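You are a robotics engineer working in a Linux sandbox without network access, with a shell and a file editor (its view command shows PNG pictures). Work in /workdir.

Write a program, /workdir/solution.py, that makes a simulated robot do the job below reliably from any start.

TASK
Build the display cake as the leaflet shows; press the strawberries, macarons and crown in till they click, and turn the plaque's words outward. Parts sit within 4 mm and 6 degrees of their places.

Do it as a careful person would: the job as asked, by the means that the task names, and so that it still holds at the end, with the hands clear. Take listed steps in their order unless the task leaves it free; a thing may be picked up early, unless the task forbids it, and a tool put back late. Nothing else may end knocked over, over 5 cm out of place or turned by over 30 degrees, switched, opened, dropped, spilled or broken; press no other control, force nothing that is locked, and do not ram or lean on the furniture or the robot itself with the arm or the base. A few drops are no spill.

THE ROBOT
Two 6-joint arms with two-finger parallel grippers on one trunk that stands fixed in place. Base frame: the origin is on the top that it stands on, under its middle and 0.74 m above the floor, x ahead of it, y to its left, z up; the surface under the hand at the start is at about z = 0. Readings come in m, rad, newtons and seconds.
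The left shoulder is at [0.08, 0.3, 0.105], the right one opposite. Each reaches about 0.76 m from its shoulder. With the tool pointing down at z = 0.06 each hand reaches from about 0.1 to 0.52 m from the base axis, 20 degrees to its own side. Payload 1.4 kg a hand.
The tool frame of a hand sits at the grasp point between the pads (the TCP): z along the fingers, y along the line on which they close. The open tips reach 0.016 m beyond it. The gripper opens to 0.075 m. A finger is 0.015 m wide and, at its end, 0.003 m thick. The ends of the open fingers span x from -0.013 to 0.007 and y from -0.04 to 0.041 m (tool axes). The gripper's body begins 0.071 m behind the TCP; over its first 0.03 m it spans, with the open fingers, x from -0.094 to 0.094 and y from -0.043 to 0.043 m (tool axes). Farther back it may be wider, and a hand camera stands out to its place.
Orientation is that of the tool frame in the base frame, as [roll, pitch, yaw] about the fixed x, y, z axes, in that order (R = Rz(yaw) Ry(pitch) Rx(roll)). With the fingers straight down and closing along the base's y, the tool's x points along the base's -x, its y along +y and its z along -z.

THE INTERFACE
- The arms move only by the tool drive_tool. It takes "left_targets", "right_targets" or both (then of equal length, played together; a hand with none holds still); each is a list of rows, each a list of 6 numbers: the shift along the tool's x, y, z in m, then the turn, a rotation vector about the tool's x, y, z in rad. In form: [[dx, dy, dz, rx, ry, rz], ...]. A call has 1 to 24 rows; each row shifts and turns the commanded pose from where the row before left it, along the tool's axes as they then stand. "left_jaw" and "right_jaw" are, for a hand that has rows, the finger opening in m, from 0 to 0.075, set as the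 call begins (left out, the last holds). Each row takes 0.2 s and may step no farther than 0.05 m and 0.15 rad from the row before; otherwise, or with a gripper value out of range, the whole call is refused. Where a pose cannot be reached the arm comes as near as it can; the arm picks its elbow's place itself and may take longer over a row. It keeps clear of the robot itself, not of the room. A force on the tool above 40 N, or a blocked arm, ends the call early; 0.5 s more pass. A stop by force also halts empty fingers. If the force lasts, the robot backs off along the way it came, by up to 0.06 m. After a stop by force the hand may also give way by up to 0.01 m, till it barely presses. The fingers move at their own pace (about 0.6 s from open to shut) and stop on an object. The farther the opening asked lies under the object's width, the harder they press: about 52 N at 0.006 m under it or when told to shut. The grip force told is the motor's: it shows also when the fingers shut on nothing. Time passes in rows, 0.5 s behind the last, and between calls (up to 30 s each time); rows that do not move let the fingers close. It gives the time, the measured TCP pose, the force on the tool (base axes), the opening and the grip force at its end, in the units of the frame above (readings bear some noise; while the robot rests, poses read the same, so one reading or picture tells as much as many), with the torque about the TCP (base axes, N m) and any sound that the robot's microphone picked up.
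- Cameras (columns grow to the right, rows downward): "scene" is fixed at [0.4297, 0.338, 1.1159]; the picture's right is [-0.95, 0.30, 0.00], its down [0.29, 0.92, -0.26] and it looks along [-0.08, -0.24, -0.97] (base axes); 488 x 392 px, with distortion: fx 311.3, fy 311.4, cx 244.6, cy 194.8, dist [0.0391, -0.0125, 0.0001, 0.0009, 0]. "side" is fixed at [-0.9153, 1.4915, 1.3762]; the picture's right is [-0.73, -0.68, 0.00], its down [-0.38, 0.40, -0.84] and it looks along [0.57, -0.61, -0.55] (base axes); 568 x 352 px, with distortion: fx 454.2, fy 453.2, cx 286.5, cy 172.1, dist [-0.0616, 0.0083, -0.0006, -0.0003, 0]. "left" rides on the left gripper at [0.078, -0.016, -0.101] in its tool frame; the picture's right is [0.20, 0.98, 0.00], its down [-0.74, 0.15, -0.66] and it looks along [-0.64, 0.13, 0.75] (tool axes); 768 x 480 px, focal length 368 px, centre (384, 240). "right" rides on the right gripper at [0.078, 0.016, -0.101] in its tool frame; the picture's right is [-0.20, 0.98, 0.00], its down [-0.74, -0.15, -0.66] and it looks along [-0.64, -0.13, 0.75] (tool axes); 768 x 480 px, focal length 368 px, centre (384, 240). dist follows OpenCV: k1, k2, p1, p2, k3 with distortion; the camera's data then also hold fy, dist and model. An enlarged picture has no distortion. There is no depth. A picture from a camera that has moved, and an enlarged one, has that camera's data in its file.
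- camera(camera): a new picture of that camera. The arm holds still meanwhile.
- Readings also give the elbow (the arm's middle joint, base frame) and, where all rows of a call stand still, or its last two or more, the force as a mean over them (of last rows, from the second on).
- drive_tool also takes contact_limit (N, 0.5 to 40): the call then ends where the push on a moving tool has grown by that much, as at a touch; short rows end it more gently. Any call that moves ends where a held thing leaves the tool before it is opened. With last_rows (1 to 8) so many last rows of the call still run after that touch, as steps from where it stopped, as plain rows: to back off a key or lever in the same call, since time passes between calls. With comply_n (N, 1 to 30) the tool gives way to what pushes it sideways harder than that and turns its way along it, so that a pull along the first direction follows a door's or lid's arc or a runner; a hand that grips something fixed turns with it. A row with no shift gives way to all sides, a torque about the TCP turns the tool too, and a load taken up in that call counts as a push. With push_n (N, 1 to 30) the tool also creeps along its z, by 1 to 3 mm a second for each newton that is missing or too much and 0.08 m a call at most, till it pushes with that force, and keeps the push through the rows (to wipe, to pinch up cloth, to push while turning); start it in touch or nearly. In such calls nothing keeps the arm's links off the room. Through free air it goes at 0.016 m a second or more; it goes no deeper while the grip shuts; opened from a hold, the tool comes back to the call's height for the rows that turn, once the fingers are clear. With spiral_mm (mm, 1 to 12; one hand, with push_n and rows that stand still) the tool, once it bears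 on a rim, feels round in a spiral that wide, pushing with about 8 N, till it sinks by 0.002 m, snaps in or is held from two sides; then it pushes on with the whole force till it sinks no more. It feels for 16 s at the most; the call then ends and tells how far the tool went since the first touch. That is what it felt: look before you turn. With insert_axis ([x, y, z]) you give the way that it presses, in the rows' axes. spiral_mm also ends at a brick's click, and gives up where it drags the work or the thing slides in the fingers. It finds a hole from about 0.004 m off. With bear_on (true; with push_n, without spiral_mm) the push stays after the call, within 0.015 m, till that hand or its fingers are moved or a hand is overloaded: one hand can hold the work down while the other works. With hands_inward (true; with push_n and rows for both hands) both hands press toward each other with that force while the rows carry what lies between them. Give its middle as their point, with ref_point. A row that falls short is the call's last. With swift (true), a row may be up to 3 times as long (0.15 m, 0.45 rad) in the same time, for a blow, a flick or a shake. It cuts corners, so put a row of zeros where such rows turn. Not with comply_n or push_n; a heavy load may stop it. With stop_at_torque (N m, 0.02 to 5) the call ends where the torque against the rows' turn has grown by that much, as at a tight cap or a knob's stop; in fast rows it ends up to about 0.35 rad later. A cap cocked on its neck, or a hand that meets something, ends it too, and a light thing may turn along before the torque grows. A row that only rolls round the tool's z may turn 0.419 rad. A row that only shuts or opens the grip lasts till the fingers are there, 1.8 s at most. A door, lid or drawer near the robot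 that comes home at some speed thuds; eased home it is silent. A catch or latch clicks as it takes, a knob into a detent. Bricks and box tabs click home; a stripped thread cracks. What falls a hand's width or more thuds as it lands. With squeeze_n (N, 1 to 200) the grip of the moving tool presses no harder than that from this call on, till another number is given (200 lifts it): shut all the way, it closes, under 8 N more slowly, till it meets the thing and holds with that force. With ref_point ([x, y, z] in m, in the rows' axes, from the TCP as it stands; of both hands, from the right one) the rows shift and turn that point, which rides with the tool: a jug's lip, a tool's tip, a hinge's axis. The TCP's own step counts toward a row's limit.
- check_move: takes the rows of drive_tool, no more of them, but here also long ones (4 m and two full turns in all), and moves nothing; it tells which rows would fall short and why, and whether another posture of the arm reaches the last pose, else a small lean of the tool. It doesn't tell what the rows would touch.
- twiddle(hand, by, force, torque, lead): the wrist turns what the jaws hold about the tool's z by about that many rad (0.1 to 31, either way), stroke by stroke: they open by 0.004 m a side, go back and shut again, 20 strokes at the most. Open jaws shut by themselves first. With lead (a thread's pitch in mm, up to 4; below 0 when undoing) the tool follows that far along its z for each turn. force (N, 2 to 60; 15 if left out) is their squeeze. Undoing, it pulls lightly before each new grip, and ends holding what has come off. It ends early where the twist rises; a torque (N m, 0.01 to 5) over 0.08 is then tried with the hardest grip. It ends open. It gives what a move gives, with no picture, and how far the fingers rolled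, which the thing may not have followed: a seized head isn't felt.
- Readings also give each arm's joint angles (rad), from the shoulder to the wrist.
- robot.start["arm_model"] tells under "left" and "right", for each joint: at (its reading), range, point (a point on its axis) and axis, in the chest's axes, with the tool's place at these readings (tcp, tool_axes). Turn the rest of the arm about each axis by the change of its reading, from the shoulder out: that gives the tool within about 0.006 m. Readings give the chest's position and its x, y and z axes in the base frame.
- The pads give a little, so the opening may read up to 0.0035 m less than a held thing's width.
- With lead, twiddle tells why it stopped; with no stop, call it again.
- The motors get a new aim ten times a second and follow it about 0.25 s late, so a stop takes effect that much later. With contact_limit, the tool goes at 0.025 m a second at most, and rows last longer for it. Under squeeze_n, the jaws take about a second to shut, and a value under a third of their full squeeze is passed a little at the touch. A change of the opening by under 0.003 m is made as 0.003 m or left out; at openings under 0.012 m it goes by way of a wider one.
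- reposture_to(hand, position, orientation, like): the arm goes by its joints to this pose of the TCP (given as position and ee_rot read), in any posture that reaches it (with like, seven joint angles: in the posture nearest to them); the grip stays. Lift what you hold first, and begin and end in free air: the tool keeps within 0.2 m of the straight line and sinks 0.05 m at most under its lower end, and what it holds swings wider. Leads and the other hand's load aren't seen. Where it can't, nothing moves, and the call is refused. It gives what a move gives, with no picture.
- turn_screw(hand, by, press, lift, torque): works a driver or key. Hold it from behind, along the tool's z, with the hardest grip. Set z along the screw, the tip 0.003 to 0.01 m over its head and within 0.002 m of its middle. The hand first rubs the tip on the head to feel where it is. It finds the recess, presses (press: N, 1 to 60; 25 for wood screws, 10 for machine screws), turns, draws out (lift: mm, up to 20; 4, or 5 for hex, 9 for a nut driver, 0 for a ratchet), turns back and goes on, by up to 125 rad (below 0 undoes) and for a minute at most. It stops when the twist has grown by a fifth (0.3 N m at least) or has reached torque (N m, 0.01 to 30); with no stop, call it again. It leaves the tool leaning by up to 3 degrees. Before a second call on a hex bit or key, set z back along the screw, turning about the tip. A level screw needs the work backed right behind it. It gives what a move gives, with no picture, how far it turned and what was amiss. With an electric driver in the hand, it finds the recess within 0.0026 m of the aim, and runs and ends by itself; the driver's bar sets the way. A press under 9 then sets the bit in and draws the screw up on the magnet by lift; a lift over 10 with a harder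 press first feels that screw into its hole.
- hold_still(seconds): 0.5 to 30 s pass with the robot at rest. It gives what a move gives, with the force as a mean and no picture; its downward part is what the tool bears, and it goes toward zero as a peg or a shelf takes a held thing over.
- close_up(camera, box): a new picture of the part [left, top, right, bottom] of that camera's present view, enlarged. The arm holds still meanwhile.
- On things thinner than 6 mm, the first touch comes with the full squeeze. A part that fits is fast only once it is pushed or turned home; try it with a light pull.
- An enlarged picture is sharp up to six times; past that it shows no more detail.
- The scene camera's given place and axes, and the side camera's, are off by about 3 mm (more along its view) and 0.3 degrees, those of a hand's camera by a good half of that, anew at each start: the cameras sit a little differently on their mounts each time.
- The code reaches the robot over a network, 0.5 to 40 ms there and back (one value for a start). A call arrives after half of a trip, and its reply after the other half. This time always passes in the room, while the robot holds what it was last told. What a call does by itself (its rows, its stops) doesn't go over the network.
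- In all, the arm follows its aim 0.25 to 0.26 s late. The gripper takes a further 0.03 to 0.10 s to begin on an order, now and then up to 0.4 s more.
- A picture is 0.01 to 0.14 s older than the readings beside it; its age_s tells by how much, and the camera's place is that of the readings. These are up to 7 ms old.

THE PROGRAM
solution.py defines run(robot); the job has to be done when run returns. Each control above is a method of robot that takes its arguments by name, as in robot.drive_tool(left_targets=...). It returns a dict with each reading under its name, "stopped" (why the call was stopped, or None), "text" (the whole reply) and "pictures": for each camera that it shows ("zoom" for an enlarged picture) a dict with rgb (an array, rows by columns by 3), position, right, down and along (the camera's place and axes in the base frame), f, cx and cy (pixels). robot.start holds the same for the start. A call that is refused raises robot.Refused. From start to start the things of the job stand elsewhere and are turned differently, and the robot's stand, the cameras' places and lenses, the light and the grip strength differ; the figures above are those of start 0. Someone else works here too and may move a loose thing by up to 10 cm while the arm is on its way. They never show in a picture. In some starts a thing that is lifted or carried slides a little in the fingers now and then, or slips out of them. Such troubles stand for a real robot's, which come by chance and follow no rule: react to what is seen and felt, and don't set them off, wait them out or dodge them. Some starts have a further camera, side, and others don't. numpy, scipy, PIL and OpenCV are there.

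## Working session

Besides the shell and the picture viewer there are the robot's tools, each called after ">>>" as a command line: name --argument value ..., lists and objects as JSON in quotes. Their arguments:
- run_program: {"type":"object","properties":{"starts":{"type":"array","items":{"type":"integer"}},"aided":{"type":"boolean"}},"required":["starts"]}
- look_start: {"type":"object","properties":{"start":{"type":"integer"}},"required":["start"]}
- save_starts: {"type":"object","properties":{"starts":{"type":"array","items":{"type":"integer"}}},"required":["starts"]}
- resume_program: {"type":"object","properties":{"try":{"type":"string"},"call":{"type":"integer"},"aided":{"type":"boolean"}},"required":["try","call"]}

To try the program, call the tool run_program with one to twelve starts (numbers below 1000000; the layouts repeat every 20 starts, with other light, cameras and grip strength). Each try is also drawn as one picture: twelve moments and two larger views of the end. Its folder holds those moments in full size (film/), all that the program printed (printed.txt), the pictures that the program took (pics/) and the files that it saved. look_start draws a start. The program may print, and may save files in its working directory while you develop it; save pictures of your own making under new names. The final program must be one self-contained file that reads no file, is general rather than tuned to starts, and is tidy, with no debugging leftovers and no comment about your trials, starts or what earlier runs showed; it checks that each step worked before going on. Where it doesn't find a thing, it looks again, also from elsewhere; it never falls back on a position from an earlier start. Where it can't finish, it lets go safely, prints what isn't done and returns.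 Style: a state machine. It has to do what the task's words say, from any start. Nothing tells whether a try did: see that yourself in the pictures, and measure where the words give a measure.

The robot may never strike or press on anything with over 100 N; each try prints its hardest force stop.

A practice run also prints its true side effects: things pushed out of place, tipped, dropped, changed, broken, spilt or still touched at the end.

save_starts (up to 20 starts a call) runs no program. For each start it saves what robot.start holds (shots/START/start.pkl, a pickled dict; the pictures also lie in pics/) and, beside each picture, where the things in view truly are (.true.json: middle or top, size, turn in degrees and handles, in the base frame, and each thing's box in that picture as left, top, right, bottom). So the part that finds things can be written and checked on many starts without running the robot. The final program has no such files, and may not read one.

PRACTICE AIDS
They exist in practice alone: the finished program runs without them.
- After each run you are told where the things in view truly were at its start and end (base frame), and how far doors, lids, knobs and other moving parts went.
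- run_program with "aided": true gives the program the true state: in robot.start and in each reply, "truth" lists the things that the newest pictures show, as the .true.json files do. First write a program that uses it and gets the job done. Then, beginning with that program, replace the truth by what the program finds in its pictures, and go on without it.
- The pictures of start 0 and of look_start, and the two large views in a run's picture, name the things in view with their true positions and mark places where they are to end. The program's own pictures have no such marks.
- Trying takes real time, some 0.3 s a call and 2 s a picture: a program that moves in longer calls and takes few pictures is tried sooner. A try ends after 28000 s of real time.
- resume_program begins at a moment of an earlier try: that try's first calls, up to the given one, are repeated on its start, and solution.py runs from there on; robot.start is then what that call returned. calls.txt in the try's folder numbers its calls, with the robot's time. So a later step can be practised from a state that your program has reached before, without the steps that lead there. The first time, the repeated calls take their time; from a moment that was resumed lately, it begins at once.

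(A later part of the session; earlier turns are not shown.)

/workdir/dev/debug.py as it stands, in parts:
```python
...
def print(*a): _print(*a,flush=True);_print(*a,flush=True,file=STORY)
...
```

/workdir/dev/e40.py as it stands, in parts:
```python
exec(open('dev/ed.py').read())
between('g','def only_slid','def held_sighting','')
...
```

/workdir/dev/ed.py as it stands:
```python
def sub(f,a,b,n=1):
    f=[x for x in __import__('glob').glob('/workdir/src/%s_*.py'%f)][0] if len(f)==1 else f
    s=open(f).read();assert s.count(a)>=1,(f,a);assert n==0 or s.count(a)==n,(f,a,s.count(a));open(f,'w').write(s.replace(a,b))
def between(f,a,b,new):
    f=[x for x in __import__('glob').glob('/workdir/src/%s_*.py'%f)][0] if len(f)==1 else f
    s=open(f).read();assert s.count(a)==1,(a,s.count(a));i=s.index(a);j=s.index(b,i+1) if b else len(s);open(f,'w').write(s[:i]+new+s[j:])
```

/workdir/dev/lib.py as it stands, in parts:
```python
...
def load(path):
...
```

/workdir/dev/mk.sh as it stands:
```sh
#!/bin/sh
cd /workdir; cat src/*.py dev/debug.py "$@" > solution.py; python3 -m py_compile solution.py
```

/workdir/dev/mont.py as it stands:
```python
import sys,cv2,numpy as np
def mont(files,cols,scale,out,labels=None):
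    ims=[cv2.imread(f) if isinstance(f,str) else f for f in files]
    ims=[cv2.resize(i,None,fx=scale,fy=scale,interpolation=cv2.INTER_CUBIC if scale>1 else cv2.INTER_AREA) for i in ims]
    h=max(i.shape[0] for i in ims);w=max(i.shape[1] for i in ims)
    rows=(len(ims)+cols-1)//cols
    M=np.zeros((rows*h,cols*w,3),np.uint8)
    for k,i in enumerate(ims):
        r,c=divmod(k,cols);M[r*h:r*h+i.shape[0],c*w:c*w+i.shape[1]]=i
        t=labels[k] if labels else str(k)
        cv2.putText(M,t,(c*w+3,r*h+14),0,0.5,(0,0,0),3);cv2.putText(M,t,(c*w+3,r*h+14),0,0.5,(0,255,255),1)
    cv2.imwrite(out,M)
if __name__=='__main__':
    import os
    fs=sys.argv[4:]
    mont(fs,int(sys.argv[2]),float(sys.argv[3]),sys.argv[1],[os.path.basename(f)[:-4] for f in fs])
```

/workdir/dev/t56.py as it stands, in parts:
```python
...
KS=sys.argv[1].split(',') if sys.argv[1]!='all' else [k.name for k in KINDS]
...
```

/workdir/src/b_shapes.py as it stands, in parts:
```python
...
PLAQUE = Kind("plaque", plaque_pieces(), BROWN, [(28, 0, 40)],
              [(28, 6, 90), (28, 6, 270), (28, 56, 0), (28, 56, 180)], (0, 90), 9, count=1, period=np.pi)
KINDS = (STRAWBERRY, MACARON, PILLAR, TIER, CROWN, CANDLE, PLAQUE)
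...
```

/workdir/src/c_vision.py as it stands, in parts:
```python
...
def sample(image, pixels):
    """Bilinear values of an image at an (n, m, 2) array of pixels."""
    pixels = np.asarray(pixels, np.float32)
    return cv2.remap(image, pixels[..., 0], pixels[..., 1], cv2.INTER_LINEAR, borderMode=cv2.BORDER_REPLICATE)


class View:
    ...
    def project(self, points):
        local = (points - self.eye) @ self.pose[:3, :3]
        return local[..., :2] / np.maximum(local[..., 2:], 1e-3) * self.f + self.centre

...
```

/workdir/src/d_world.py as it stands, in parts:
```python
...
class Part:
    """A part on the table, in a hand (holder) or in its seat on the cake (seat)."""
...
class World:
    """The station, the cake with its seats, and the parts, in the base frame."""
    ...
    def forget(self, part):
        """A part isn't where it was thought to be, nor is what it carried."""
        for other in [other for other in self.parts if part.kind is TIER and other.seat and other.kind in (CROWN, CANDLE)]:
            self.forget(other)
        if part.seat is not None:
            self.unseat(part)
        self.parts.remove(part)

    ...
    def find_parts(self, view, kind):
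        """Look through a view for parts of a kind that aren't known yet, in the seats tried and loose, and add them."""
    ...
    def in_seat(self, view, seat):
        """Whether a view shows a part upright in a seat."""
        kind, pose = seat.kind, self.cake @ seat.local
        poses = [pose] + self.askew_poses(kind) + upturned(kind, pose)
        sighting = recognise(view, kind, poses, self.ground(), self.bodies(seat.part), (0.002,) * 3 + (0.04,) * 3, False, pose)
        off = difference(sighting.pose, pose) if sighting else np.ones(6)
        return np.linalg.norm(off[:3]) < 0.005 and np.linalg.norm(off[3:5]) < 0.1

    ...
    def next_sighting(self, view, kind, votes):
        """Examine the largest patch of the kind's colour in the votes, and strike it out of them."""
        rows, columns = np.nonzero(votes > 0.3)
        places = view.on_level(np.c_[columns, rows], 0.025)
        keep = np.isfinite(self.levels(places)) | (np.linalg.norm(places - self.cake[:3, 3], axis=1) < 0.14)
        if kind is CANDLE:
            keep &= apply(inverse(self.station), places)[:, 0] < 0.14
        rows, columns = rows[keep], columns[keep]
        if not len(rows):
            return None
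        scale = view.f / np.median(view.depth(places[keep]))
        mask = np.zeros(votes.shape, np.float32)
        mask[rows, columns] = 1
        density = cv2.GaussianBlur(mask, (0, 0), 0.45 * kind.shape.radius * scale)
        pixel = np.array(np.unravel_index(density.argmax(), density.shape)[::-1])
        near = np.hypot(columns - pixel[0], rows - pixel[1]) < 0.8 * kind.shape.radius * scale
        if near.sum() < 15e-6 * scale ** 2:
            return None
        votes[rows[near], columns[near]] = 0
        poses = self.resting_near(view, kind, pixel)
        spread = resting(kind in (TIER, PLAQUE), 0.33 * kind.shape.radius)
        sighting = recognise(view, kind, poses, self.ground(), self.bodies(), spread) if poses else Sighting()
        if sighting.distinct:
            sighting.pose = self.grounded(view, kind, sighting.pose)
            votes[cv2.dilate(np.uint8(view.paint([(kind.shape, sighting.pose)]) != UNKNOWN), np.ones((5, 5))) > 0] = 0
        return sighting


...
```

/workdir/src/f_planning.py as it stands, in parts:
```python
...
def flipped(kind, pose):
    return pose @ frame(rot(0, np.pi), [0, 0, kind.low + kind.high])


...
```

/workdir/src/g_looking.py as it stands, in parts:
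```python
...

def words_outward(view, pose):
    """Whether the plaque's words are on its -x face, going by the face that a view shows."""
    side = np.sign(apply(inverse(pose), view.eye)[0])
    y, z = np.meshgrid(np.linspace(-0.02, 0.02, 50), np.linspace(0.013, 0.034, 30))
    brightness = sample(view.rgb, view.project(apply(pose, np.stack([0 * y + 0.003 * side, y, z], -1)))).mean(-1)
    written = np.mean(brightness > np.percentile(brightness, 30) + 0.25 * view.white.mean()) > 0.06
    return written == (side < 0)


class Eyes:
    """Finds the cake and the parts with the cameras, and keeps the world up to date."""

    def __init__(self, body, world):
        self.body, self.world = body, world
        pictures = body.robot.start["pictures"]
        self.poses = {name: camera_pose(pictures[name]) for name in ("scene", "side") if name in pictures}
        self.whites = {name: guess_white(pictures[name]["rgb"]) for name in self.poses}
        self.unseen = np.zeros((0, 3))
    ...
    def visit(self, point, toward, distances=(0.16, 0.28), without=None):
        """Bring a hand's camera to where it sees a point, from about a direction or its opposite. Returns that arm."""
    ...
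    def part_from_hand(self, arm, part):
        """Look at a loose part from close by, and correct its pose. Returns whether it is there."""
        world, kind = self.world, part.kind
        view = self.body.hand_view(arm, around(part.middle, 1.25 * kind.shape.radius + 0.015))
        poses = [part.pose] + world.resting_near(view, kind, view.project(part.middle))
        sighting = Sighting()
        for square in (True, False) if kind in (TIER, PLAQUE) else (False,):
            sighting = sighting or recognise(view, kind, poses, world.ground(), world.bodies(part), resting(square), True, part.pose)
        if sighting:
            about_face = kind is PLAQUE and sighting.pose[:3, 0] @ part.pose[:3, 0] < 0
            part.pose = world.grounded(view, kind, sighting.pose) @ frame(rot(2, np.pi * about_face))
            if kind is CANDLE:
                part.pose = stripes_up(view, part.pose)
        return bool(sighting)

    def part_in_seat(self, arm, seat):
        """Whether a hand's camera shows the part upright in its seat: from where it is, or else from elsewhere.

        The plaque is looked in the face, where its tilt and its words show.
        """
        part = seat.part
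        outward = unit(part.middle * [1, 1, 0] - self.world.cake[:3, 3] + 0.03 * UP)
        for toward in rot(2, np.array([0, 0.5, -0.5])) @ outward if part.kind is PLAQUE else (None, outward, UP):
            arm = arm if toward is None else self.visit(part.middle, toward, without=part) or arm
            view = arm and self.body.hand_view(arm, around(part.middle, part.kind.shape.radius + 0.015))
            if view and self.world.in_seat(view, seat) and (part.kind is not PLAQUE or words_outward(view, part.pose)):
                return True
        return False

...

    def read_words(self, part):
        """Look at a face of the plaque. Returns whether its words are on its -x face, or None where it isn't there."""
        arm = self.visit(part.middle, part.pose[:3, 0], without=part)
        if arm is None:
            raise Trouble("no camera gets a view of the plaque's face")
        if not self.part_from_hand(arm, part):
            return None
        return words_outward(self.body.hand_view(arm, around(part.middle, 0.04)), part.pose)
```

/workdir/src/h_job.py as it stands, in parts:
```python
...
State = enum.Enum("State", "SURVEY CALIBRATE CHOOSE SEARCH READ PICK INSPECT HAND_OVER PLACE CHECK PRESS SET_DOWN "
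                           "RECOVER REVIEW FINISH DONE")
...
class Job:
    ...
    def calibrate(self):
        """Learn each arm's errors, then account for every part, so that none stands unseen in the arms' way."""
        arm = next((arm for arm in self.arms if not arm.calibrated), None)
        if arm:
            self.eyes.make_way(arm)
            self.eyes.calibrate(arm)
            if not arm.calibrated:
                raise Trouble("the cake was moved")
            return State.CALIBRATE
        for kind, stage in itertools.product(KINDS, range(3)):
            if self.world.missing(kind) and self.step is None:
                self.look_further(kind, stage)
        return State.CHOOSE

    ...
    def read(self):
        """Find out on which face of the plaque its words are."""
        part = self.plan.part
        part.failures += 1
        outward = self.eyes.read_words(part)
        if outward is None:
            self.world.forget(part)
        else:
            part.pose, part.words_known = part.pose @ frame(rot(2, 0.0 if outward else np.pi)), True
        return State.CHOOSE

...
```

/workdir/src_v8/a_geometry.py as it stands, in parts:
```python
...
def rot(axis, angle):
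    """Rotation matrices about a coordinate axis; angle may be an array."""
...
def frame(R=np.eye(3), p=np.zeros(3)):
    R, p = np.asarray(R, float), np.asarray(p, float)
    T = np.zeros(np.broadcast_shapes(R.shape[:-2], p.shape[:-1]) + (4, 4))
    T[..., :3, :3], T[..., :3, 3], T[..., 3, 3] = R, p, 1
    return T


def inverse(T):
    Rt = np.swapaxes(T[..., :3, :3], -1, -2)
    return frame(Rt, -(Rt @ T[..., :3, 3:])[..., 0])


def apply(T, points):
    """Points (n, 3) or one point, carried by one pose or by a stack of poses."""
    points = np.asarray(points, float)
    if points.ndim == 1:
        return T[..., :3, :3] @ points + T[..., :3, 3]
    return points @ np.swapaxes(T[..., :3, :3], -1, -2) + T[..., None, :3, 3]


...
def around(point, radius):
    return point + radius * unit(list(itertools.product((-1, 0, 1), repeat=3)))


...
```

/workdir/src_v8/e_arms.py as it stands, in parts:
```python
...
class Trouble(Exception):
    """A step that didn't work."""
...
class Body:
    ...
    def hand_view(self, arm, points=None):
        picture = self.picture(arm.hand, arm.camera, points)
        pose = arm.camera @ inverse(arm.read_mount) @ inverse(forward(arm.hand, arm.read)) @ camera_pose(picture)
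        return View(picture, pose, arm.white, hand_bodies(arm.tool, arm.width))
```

>>> run_program --starts '[21,28,34]' --aided true

```text
start 21: the program ran to its end; ended at 374 s after 283 calls; force stops 0; side effects: none; picture: runs/025_start21/film.png
truly, at the start (base frame, m): display cake middle [0.303, 0.026, 0.039], turned -86.0 degrees; cake pillar middle [0.446, -0.2, 0.046], turned -43.0 degrees; cake pillar middle [0.41, -0.407, 0.036], turned -113.0 degrees; cake pillar middle [0.351, -0.18, 0.046], turned 119.0 degrees; cake pillar middle [0.521, -0.374, 0.012], turned 112.0 degrees; upper tier middle [0.248, -0.232, 0.051], turned 42.0 degrees; model candle middle [0.349, -0.323, 0.039], turned -86.0 degrees; model candle middle [0.312, -0.372, 0.039], turned -86.0 degrees; model candle middle [0.254, -0.328, 0.039], turned -86.0 degrees; model candle middle [0.217, -0.378, 0.039], turned -86.0 degrees; greeting plaque middle [0.207, 0.358, 0.03], turned -86.0 degrees; model strawberry middle [0.243, 0.465, 0.013], turned -138.0 degrees; model macaron middle [0.392, 0.465, 0.015], turned -173.0 degrees; model strawberry middle [0.208, 0.466, 0.014], turned 31.0 degrees; model macaron middle [0.238, 0.189, 0.025], turned -23.0 degrees; model strawberry middle [0.277, 0.431, 0.024], turned 148.0 degrees
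truly, at the end (base frame, m): display cake middle [0.303, 0.026, 0.039], turned -86.0 degrees; cake pillar middle [0.446, -0.2, 0.046], turned -43.0 degrees; cake pillar middle [0.41, -0.407, 0.036], turned -113.0 degrees; cake pillar middle [0.351, -0.18, 0.046], turned 119.0 degrees; cake pillar middle [0.521, -0.374, 0.012], turned 112.0 degrees; upper tier middle [0.248, -0.232, 0.051], turned 42.0 degrees; model candle middle [0.349, -0.323, 0.039], turned -86.0 degrees; model candle middle [0.312, -0.372, 0.039], turned -86.0 degrees; model candle middle [0.254, -0.328, 0.039], turned -86.0 degrees; model candle middle [0.217, -0.378, 0.039], turned -86.0 degrees; greeting plaque middle [0.188, 0.017, 0.028], turned 93.0 degrees; model strawberry middle [0.243, 0.465, 0.013], turned -138.0 degrees; model macaron middle [0.392, 0.465, 0.015], turned -173.0 degrees; model strawberry middle [0.208, 0.466, 0.014], turned 31.0 degrees; model macaron middle [0.238, 0.189, 0.025], turned -23.0 degrees; model strawberry middle [0.277, 0.431, 0.024], turned 148.0 degrees
place: the left arm was stopped: stopped in row 2 (left hand): the arm was blocked (arm near the robot's body); the commanded pose is now the measured one
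pick: the left fingers missed the plaque
pick: the left fingers missed the plaque
pick: the plaque isn't where it was
Not done: strawberry, strawberry, strawberry, strawberry, macaron, macaron, macaron, macaron, pillar, pillar, pillar, pillar, tier, crown, candle, candle, candle, candle

start 28: the program ran to its end; ended at 247 s after 190 calls; force stops 0; side effects: none; picture: runs/025_start28/film.png
truly, at the start (base frame, m): display cake middle [0.328, -0.108, 0.039], turned -96.0 degrees; cake pillar middle [0.483, -0.324, 0.009], turned -89.0 degrees; cake pillar middle [0.393, -0.36, 0.046], turned 71.0 degrees; cake pillar middle [0.326, -0.51, 0.046], turned 83.0 degrees; cake pillar middle [0.426, -0.559, 0.036], turned 98.0 degrees; upper tier middle [0.271, -0.341, 0.051], turned -129.0 degrees; model candle middle [0.311, -0.456, 0.039], turned -96.0 degrees; model candle middle [0.267, -0.498, 0.039], turned -96.0 degrees; model candle middle [0.217, -0.446, 0.039], turned -96.0 degrees; model candle middle [0.172, -0.488, 0.039], turned -96.0 degrees; greeting plaque middle [0.285, 0.239, 0.03], turned -96.0 degrees; model strawberry middle [0.259, 0.287, 0.024], turned 26.0 degrees; model macaron middle [0.438, 0.316, 0.013], turned -48.0 degrees; model strawberry middle [0.303, 0.349, 0.014], turned 1.0 degrees; model macaron middle [0.432, 0.019, 0.018], turned 176.0 degrees; model strawberry middle [0.358, 0.351, 0.013], turned 41.0 degrees
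truly, at the end (base frame, m): display cake middle [0.328, -0.108, 0.039], turned -96.0 degrees; cake pillar middle [0.483, -0.324, 0.009], turned -89.0 degrees; cake pillar middle [0.393, -0.36, 0.046], turned 71.0 degrees; cake pillar middle [0.326, -0.51, 0.046], turned 83.0 degrees; cake pillar middle [0.426, -0.559, 0.036], turned 98.0 degrees; upper tier middle [0.271, -0.341, 0.051], turned -129.0 degrees; model candle middle [0.311, -0.456, 0.039], turned -96.0 degrees; model candle middle [0.267, -0.498, 0.039], turned -96.0 degrees; model candle middle [0.217, -0.446, 0.039], turned -96.0 degrees; model candle middle [0.172, -0.488, 0.039], turned -96.0 degrees; greeting plaque middle [0.213, -0.095, 0.028], turned 84.0 degrees; model strawberry middle [0.259, 0.287, 0.024], turned 26.0 degrees; model macaron middle [0.438, 0.316, 0.013], turned -48.0 degrees; model strawberry middle [0.303, 0.349, 0.014], turned 1.0 degrees; model macaron middle [0.432, 0.019, 0.018], turned 176.0 degrees; model strawberry middle [0.358, 0.351, 0.013], turned 41.0 degrees
place: dropped for the test
Not done: strawberry, strawberry, strawberry, strawberry, macaron, macaron, macaron, macaron, pillar, pillar, pillar, pillar, tier, crown, candle, candle, candle, candle

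start 34: the program ran to its end; ended at 351 s after 199 calls; force stops 0; side effects: none; picture: runs/025_start34/film.png
truly, at the start (base frame, m): display cake middle [0.293, -0.06, 0.039], turned -86.0 degrees; cake pillar middle [0.446, -0.358, 0.046], turned 179.0 degrees; cake pillar middle [0.436, -0.282, 0.046], turned 31.0 degrees; cake pillar middle [0.436, -0.466, 0.046], turned 102.0 degrees; cake pillar middle [0.397, -0.523, 0.009], turned 7.0 degrees; upper tier middle [0.301, -0.29, 0.051], turned 121.0 degrees; model candle middle [0.362, -0.454, 0.039], turned -84.0 degrees; model candle middle [0.302, -0.413, 0.039], turned -84.0 degrees; model candle middle [0.267, -0.464, 0.039], turned -84.0 degrees; greeting plaque middle [0.229, 0.271, 0.03], turned -84.0 degrees; model strawberry middle [0.245, 0.425, 0.014], turned -40.0 degrees; model macaron middle [0.425, 0.362, 0.025], turned 55.0 degrees; model strawberry middle [0.221, 0.122, 0.023], turned -25.0 degrees; model macaron middle [0.444, 0.269, 0.023], turned -135.0 degrees; model strawberry middle [0.129, 0.194, 0.015], turned 60.0 degrees; model macaron middle [0.291, 0.119, 0.025], turned 95.0 degrees
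truly, at the end (base frame, m): display cake middle [0.293, -0.06, 0.039], turned -86.0 degrees; cake pillar middle [0.446, -0.358, 0.046], turned 179.0 degrees; cake pillar middle [0.436, -0.282, 0.046], turned 31.0 degrees; cake pillar middle [0.436, -0.466, 0.046], turned 102.0 degrees; cake pillar middle [0.397, -0.523, 0.009], turned 7.0 degrees; upper tier middle [0.301, -0.29, 0.051], turned 121.0 degrees; model candle middle [0.302, -0.413, 0.039], turned -84.0 degrees; model candle middle [0.267, -0.464, 0.039], turned -84.0 degrees; greeting plaque middle [0.237, 0.275, 0.033], turned -84.0 degrees; model strawberry middle [0.245, 0.425, 0.014], turned -40.0 degrees; model macaron middle [0.425, 0.362, 0.025], turned 55.0 degrees; model strawberry middle [0.221, 0.122, 0.023], turned -25.0 degrees; model macaron middle [0.444, 0.269, 0.023], turned -135.0 degrees; model strawberry middle [0.129, 0.194, 0.015], turned 60.0 degrees; model macaron middle [0.291, 0.119, 0.025], turned 95.0 degrees; model strawberry middle [0.292, 0.237, 0.024], turned -121.0 degrees
place: dropped for the test
Not done: strawberry, strawberry, strawberry, strawberry, macaron, macaron, macaron, macaron, pillar, pillar, pillar, pillar, tier, crown, candle, candle, candle, candle, plaque
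```

```bash
cd /workdir && for s in 21 28 34; do echo == $s; awk '/dropped for/{f=1} f' runs/025_start$s/story.txt | grep -v -E "_seat|take|dropped" | sed 's/tilts.* \(pl\)/\1/; s/tilts ca.*//' | cut -c1-130 | head -18; done
```

```text
== 21
== 28
[ 165] REVIEW
[ 170] resurvey  {} cake [ 359.3 -109.2] pl90
[ 170] READ
[ 174] d011_look_plaque q0.15 sh1.00 moved [-3.7 -5.   3.9] turned 16 TRUE err [-4.3 -2.4 -1.1] tilt 74/105
[ 174] d012_words True
[ 174] PICK left plaque tilt 74 at [311. 241.  17.] merit -16.7 angle -80 w 56 tool tilt 6 cpu 0.1
[ 176] d013_look_plaque q-0.05 sh1.00 moved [0.6 1.9 0.3] turned 0 TRUE err [-3.7 -0.4 -0.8] tilt 74/105
[ 183] d014_held_plaque w55.1 q0.05 sh0.99 moved [-0.5 -0.4 -2.1] angle -80->-80 side -0.3 TRUE err [-4.3 -0.2  0.1] tilt 74/105
[ 183] HAND_OVER right  merit -1.9 angle 20 w 6 tool tilt 78 cpu 0.3
[ 198] d015_offered_plaque w55.1 q0.28 sh0.86 moved [-1.   1.9  0.6] angle 20->20 side 0.3 TRUE err [-1.7  1.3  1.5] tilt 61/118
[ 206] d016_held_plaque w5.2 q0.29 sh0.86 moved [-0.4  0.1  0.2] angle 20->20 side -0.1 TRUE err [-1.2  0.5  1. ] tilt 62/119
[ 206] PLACE right seat 18 merit -1.1 angle 20 w 7 tool tilt 20 cpu 0.3
[ 215] d018_held_plaque w5.2 q0.23 sh0.81 moved [ 0.2 -1.2 -0.5] angle 20->20 side 0.5 TRUE err [-0.9  0.3  0.1] tilt 1/179
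[ 217] d020_held_plaque w5.2 q0.20 sh0.73 moved [ 2.5  1.4 -0.6] angle 20->20 side -2.5 TRUE err [-2.5 -1.6  0.1] tilt 3/179
[ 229]    bear 4N -0.5, 5N -0.3, 5N -0.2
[ 229]    lower True [-0.  -1.8 -0.2  6.2  3.5 -5. ]
[ 235] d021_check_plaque True q-0.20 sh1.00 [ 2. -1.  1. -6. 13. -7.] nominal TRUE err [-1.8 -0.9  0. ] tilt 0/180
[ 235] REVIEW
== 34
[ 222] REVIEW
[ 227] resurvey  {'plaque': 1} cake [321.2 -61.5] 
[ 227] SEARCH
[ 227] resurvey {'behind': True} {'plaque': 1} cake [321.2 -61.5] 
[ 227] SEARCH
[ 227] resurvey ('side',) {'plaque': 1} cake [321.2 -61.5] 
[ 227] SEARCH
[ 278] READ
[ 283] d023_look_plaque NONE q-0.06 sh0.43 moved [-0.8 -1.1  0.1] turned 1 TRUE err [212.7  41.   -2.9] tilt 1/26
[ 283] d024_words None
[ 283] SEARCH
[ 287] resurvey {'behind': True} {'plaque': 1} cake [321.1 -61.5] 
[ 287] SEARCH
[ 287] resurvey ('side',) {'plaque': 1} cake [321.1 -61.5] 
[ 287] SEARCH
[ 334] READ
[ 338] d031_look_plaque NONE q-0.05 sh0.45 moved [ 10.9  -2.9 -10.2] turned 2 TRUE err [224.2  39.  -13.2] tilt 2/26
[ 338] d032_words None
```

```bash
cd /workdir && cat > dev/t67.py <<'EOF'
exec(open('dev/lib.py').read())
def face(view,pose):
    side=np.sign(apply(inverse(pose),view.eye)[0])
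    y,z=np.meshgrid(np.linspace(-0.028,0.028,168)*side,np.linspace(0.04,0,120))
    return sample(view.rgb,view.project(apply(pose,np.stack([0*y+0.003*side,y,z],-1))))
if __name__=='__main__':
    F=sorted(glob.glob('runs/02[2]_*/d*_words.pkl'));seen=set();ims=[]
    for f in F+sorted(glob.glob('runs/025_start28/d*_words.pkl'))[1:]+sorted(glob.glob('runs/02[35]_start2*/d*_check_plaque.pkl'))[:3]:
        key=(f.split('/')[1],'words' in f)
        if key in seen: continue
        seen.add(key);d=load(f);ims.append(face(d['view'],d['pose'])[...,::-1].astype('u1').copy())
    mont(ims,6,1.2,'view/a.png')
EOF
python3 dev/t67.py
```

```text
(no output)
```

View /workdir/view/a.png

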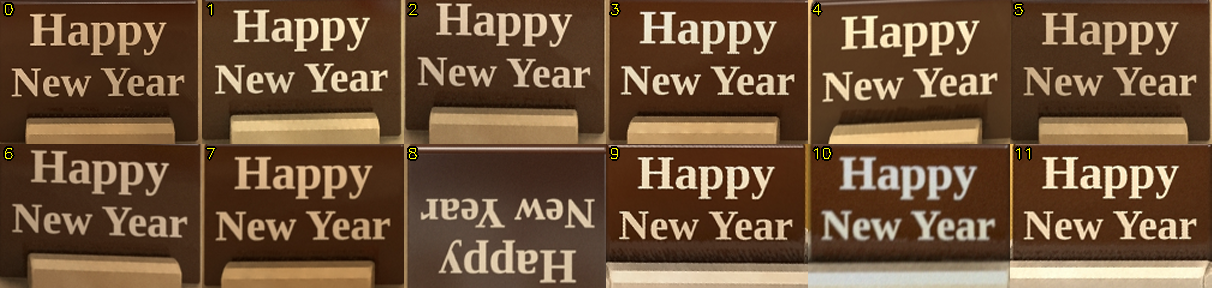

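```bash
cd /workdir && cat > dev/e41.py <<'EOF'
exec(open('dev/ed.py').read())
between('g','def words_outward','class Eyes','''def words_upright(view, pose):
    """The plaque's pose, turned so that its words are on its -x face and, if the view shows them, the right way up."""
    side = np.sign(apply(inverse(pose), view.eye)[0])
    y, z = np.meshgrid(np.linspace(-0.02, 0.02, 50), np.linspace(0.013, 0.035, 30))
    brightness = sample(view.rgb, view.project(apply(pose, np.stack([0 * y + 0.003 * side, y, z], -1)))).mean(-1)
    ink = brightness > np.percentile(brightness, 30) + 0.25 * view.white.mean()
    written = ink.mean() > 0.06
    if written and ink[z > 0.03].mean() < 0.2 * ink.mean():
        pose = flipped(PLAQUE, pose)
    return pose @ frame(rot(2, 0.0 if written == (side < 0) else np.pi))


''')
sub('g','''            if view and self.world.in_seat(view, seat) and (part.kind is not PLAQUE or words_outward(view, part.pose)):
                return True
''','''            if view and self.world.in_seat(view, seat):
                if part.kind is not PLAQUE or np.allclose(words_upright(view, part.pose), part.pose):
                    return True
''')
between('g','    def read_words',None,'''    def read_words(self, part):
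        """Look at a face of the plaque, and turn its pose to suit its words. Returns whether it is there."""
        arm = self.visit(part.middle, part.pose[:3, 0], without=part)
        if arm is None:
            raise Trouble("no camera gets a view of the plaque's face")
        if self.part_from_hand(arm, part):
            part.pose, part.words_known = words_upright(self.body.hand_view(arm, around(part.middle, 0.04)), part.pose), True
        return part.words_known
''')
between('h','''        outward = self.eyes.read_words(part)''','''        return State.CHOOSE''','''        if not self.eyes.read_words(part):
            self.world.forget(part)
''')
sub('h','"""Find out on which face of the plaque its words are."""','"""Find out on which face of the plaque its words are, and which way up."""')
sub('b',"[(28, 6, 90), (28, 6, 270), (28, 56, 0), (28, 56, 180)], (0, 90), 9, count=1, period=np.pi)","[(28, 6, 90), (28, 6, 270), (10, 6, 90), (10, 6, 270), (28, 56, 0), (28, 56, 180)], (0, -25, 25, 90), 9,\n              count=1, period=np.pi)")
EOF
python3 dev/e41.py; cat > dev/t68.py <<'EOF'
exec(open('dev/lib.py').read())
np.set_printoptions(precision=1)
bad=[];m=[]
for f in sorted(glob.glob('runs/0[12]*/d*_words.pkl')+glob.glob('runs/02[345]*/d*_check_plaque.pkl')):
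    d=load(f);P=d['extra']['prior'] if d['extra'] else d['pose'];N=words_upright(d['view'],P)
    if not np.allclose(N,P): bad.append(f[5:].replace('start','').replace('.pkl','')[:13]+('F' if N[:3,2]@P[:3,2]<0 else 'T'))
print(bad)
def world_of(d,drop):
    w=World();w.station=d['station'];w.cake=d['bodies'][0][1];KS={id(x.shape):x for x in KINDS}
    w.parts=[Part(KS[id(s)],T) for s,T in d['bodies'][2:] if s is not drop.shape];return w
for f in sorted(glob.glob('runs/025_start34/d*scene_left.pkl')):
    d=load(f);w=world_of(d,PLAQUE);w.find_parts(d['view'],PLAQUE)
    print(f[-19:],[(1000*p.middle,round(np.degrees(np.arccos(p.pose[2,2])))) for p in w.parts if p.kind is PLAQUE])
EOF
python3 dev/t68.py;  python3 dev/t56.py plaque 21_23 21_24 21_25 21_31 22_20 22_22 22_24 22_26 22_27 22_30 22_32 22_33 25_21 25_28 25_34| cut -c1-150; awk '/PLACE/{f=1} f' runs/025_start21/story.txt | grep -v -E "_seat|dropped" | sed 's/tilts.* \(pl\)/\1/; s/tilts ca.*//' | cut -c1-130 | head -26
```

```text
['022_20/d194_wT', '022_20/d197_wT', '022_20/d212_wT', '022_27/d178_wF', '022_27/d184_wT', '022_27/d190_wF', '022_27/d193_wT', '022_27/d206_wT', '022_27/d209_wT', '022_33/d197_wT', '025_21/d012_wT', '025_21/d017_wT', '025_21/d022_wT', '025_21/d036_wF', '025_21/d038_wT', '025_21/d047_cF', '025_28/d012_wF', '025_28/d021_cF', '025_34/d024_wT', '025_34/d032_wT']
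d002_scene_left.pkl []
d004_scene_left.pkl []
d007_scene_left.pkl []
d014_scene_left.pkl []
d017_scene_left.pkl []
d020_scene_left.pkl [(array([234.1, 274.9,  29.1]), 25)]
d025_scene_left.pkl []
d028_scene_left.pkl [(array([234. , 275. ,  29.1]), 25)]
d033_scene_left.pkl []
plaque 63 none 15 mean err prior/old/new [4.  3.3] [3.5 5.8] [3.  2.1] flips kept 0
    22_20 193 False [nan nan] [nan nan] [nan nan] flip 0 change 90 tilt 90 view 62
    22_20 196 True [nan nan] [nan nan] [nan nan] flip 0 change 22 tilt 22 view 35
    22_20 202 True [nan nan] [nan nan] [nan nan] flip 0 change 29 tilt 29 view 21
    22_20 211 True [nan nan] [nan nan] [nan nan] flip 0 change 20 tilt 20 view 37
    22_27 177 False [nan nan] [nan nan] [nan nan] flip 0 change 90 tilt 0 view 58
    22_27 183 False [nan nan] [nan nan] [nan nan] flip 0 change 0 tilt 90 view 118
    22_27 189 False [21.2 12. ] [ 9.9 11.9] [21.2 12. ] flip 0 change 2 tilt 90 view 97
    22_27 192 False [nan nan] [nan nan] [nan nan] flip 0 change 0 tilt 0 view 53
    22_27 199 False [nan nan] [nan nan] [nan nan] flip 0 change 0 tilt 0 view 59
    22_27 205 False [21.5 12. ] [ 21.7 102. ] [21.5 12. ] flip 0 change 90 tilt 90 view 88
    22_27 208 False [nan nan] [nan nan] [nan nan] flip 0 change 0 tilt 0 view 52
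    22_33 196 False [nan nan] [nan nan] [nan nan] flip 0 change 0 tilt 0 view 49
    22_33 228 False [nan nan] [nan nan] [nan nan] flip 0 change 0 tilt 0 view 59
    25_21 011 False [nan nan] [nan nan] [nan nan] flip 0 change 5 tilt 0 view 43
    25_21 016 False [nan nan] [nan nan] [nan nan] flip 0 change 6 tilt 0 view 43
    25_21 031 False [nan nan] [nan nan] [nan nan] flip 0 change 1 tilt 5 view 21
    25_21 035 False [nan nan] [nan nan] [nan nan] flip 0 change 3 tilt 0 view 57
    25_28 011 True [ 5.7 15. ] [ 5.1 30.6] [ 5.1 30.6] flip 0 change 0 tilt 74 view 48
    25_28 013 True [ 5.1 30.6] [ 3.8 30.5] [ 3.8 30.5] flip 0 change 0 tilt 74 view 50
    25_34 023 False [nan nan] [nan nan] [nan nan] flip 0 change 1 tilt 0 view 53
    25_34 031 True [nan nan] [nan nan] [nan nan] flip 0 change 28 tilt 30 view 20
   flips []
[ 163] PLACE left seat 18 merit -1.5 angle 10 w 7 tool tilt 10 cpu 0.3
[ 169]    >> stopped in row 2 (left hand): the arm was blocked (arm near the robot's body); the commanded pose is now the measured
place: the left arm was stopped: stopped in row 2 (left hand): the arm was blocked (arm near the robot's body); the commanded pose
[ 171] REVIEW
[ 176] resurvey  {} cake [322.7  27.8] pl0
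[ 176] READ
[ 181] d011_look_plaque NONE q0.01 sh0.43 moved [-0.8  2.6 -0.1] turned 5 TRUE err [ 332.3 -368.7   26.9] tilt 5/90
[ 181] d012_words None
[ 181] SEARCH
[ 187] resurvey {'behind': True} {} cake [322.7  27.8] pl0
[ 187] READ
[ 192] d016_look_plaque NONE q0.05 sh0.42 moved [-0.3  2.1 -0.1] turned 6 TRUE err [ 332.7 -367.8   26.9] tilt 6/90
[ 192] d017_words None
[ 192] SEARCH
[ 198] resurvey ('side',) {} cake [322.7  27.8] pl0
[ 198] READ
[ 201] d021_look_plaque q0.34 sh0.57 moved [-2.   1.8  0.5] turned 2 TRUE err [90.3 73.3 17.5] tilt 2/90
[ 201] d022_words False
[ 201] PICK left plaque tilt 2 at [187. 549.  20.] merit -9.4 angle -10 w 6 tool tilt 10 cpu 0.4
[ 206] d023_look_plaque q-0.07 sh0.80 moved [-2.2 10.7 -0.5] turned 3 TRUE err [88.1 84.  17. ] tilt 4/90
pick: the left fingers missed the plaque
[ 214] REVIEW
[ 214] resurvey  {} cake [322.6  27.8] pl4
[ 214] PICK left plaque tilt 4 at [185. 560.  20.] merit -14.2 angle -10 w 6 tool tilt 13 cpu 0.5
[ 216] d027_look_plaque q-0.09 sh0.88 moved [ 3.7  6.1 -0.3] turned 2 TRUE err [91.8 90.  16.7] tilt 5/90
pick: the left fingers missed the plaque
```

```bash
cd /workdir && for f in runs/01[5-9]_*/story.txt runs/02*/story.txt; do grep -m1 look_plaque $f | awk '{printf "%s/%s ", $(NF>0?0:0)==""?"":$4,$5}' | sed 's/moved//'; done; echo; cat > dev/e42.py <<'EOF'
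exec(open('dev/ed.py').read())
sub('g','and correct its pose. Returns whether it is there."""','and correct its pose. Returns the sighting."""')
sub('g',"        return bool(sighting)\n","        return sighting\n")
sub('g',"        if self.part_from_hand(arm, part):\n            part.pose, part.words","        sighting = self.part_from_hand(arm, part)\n        if sighting and sighting.share > 0.72:\n            part.pose, part.words")
EOF
python3 dev/e42.py; dev/mk.sh
```

```text
sh0.90/ q0.31/sh0.83 q0.25/sh0.95 sh0.89/ sh0.95/ sh0.78/ sh0.85/ q0.24/sh1.00 q0.33/sh0.99 q0.26/sh0.87 q0.28/sh0.82 sh0.98/ sh0.81/ q0.30/sh0.81 q0.18/sh0.77 q0.19/sh0.78 q0.17/sh0.99 q0.19/sh0.75 q0.26/sh0.99 q0.27/sh0.98 q0.26/sh0.99 q0.18/sh0.84 q0.22/sh0.99 q0.26/sh0.95 q0.04/sh0.99 q0.26/sh0.94 q-0.04/sh0.99 q0.34/sh0.99 
```

```bash
cd /workdir && sed -i 's/sighting.share > 0.72:/sighting.share > 0.6:/' src/g_looking.py && dev/mk.sh && grep -c "sighting.share > 0.6:" solution.py
```

```text
1
```

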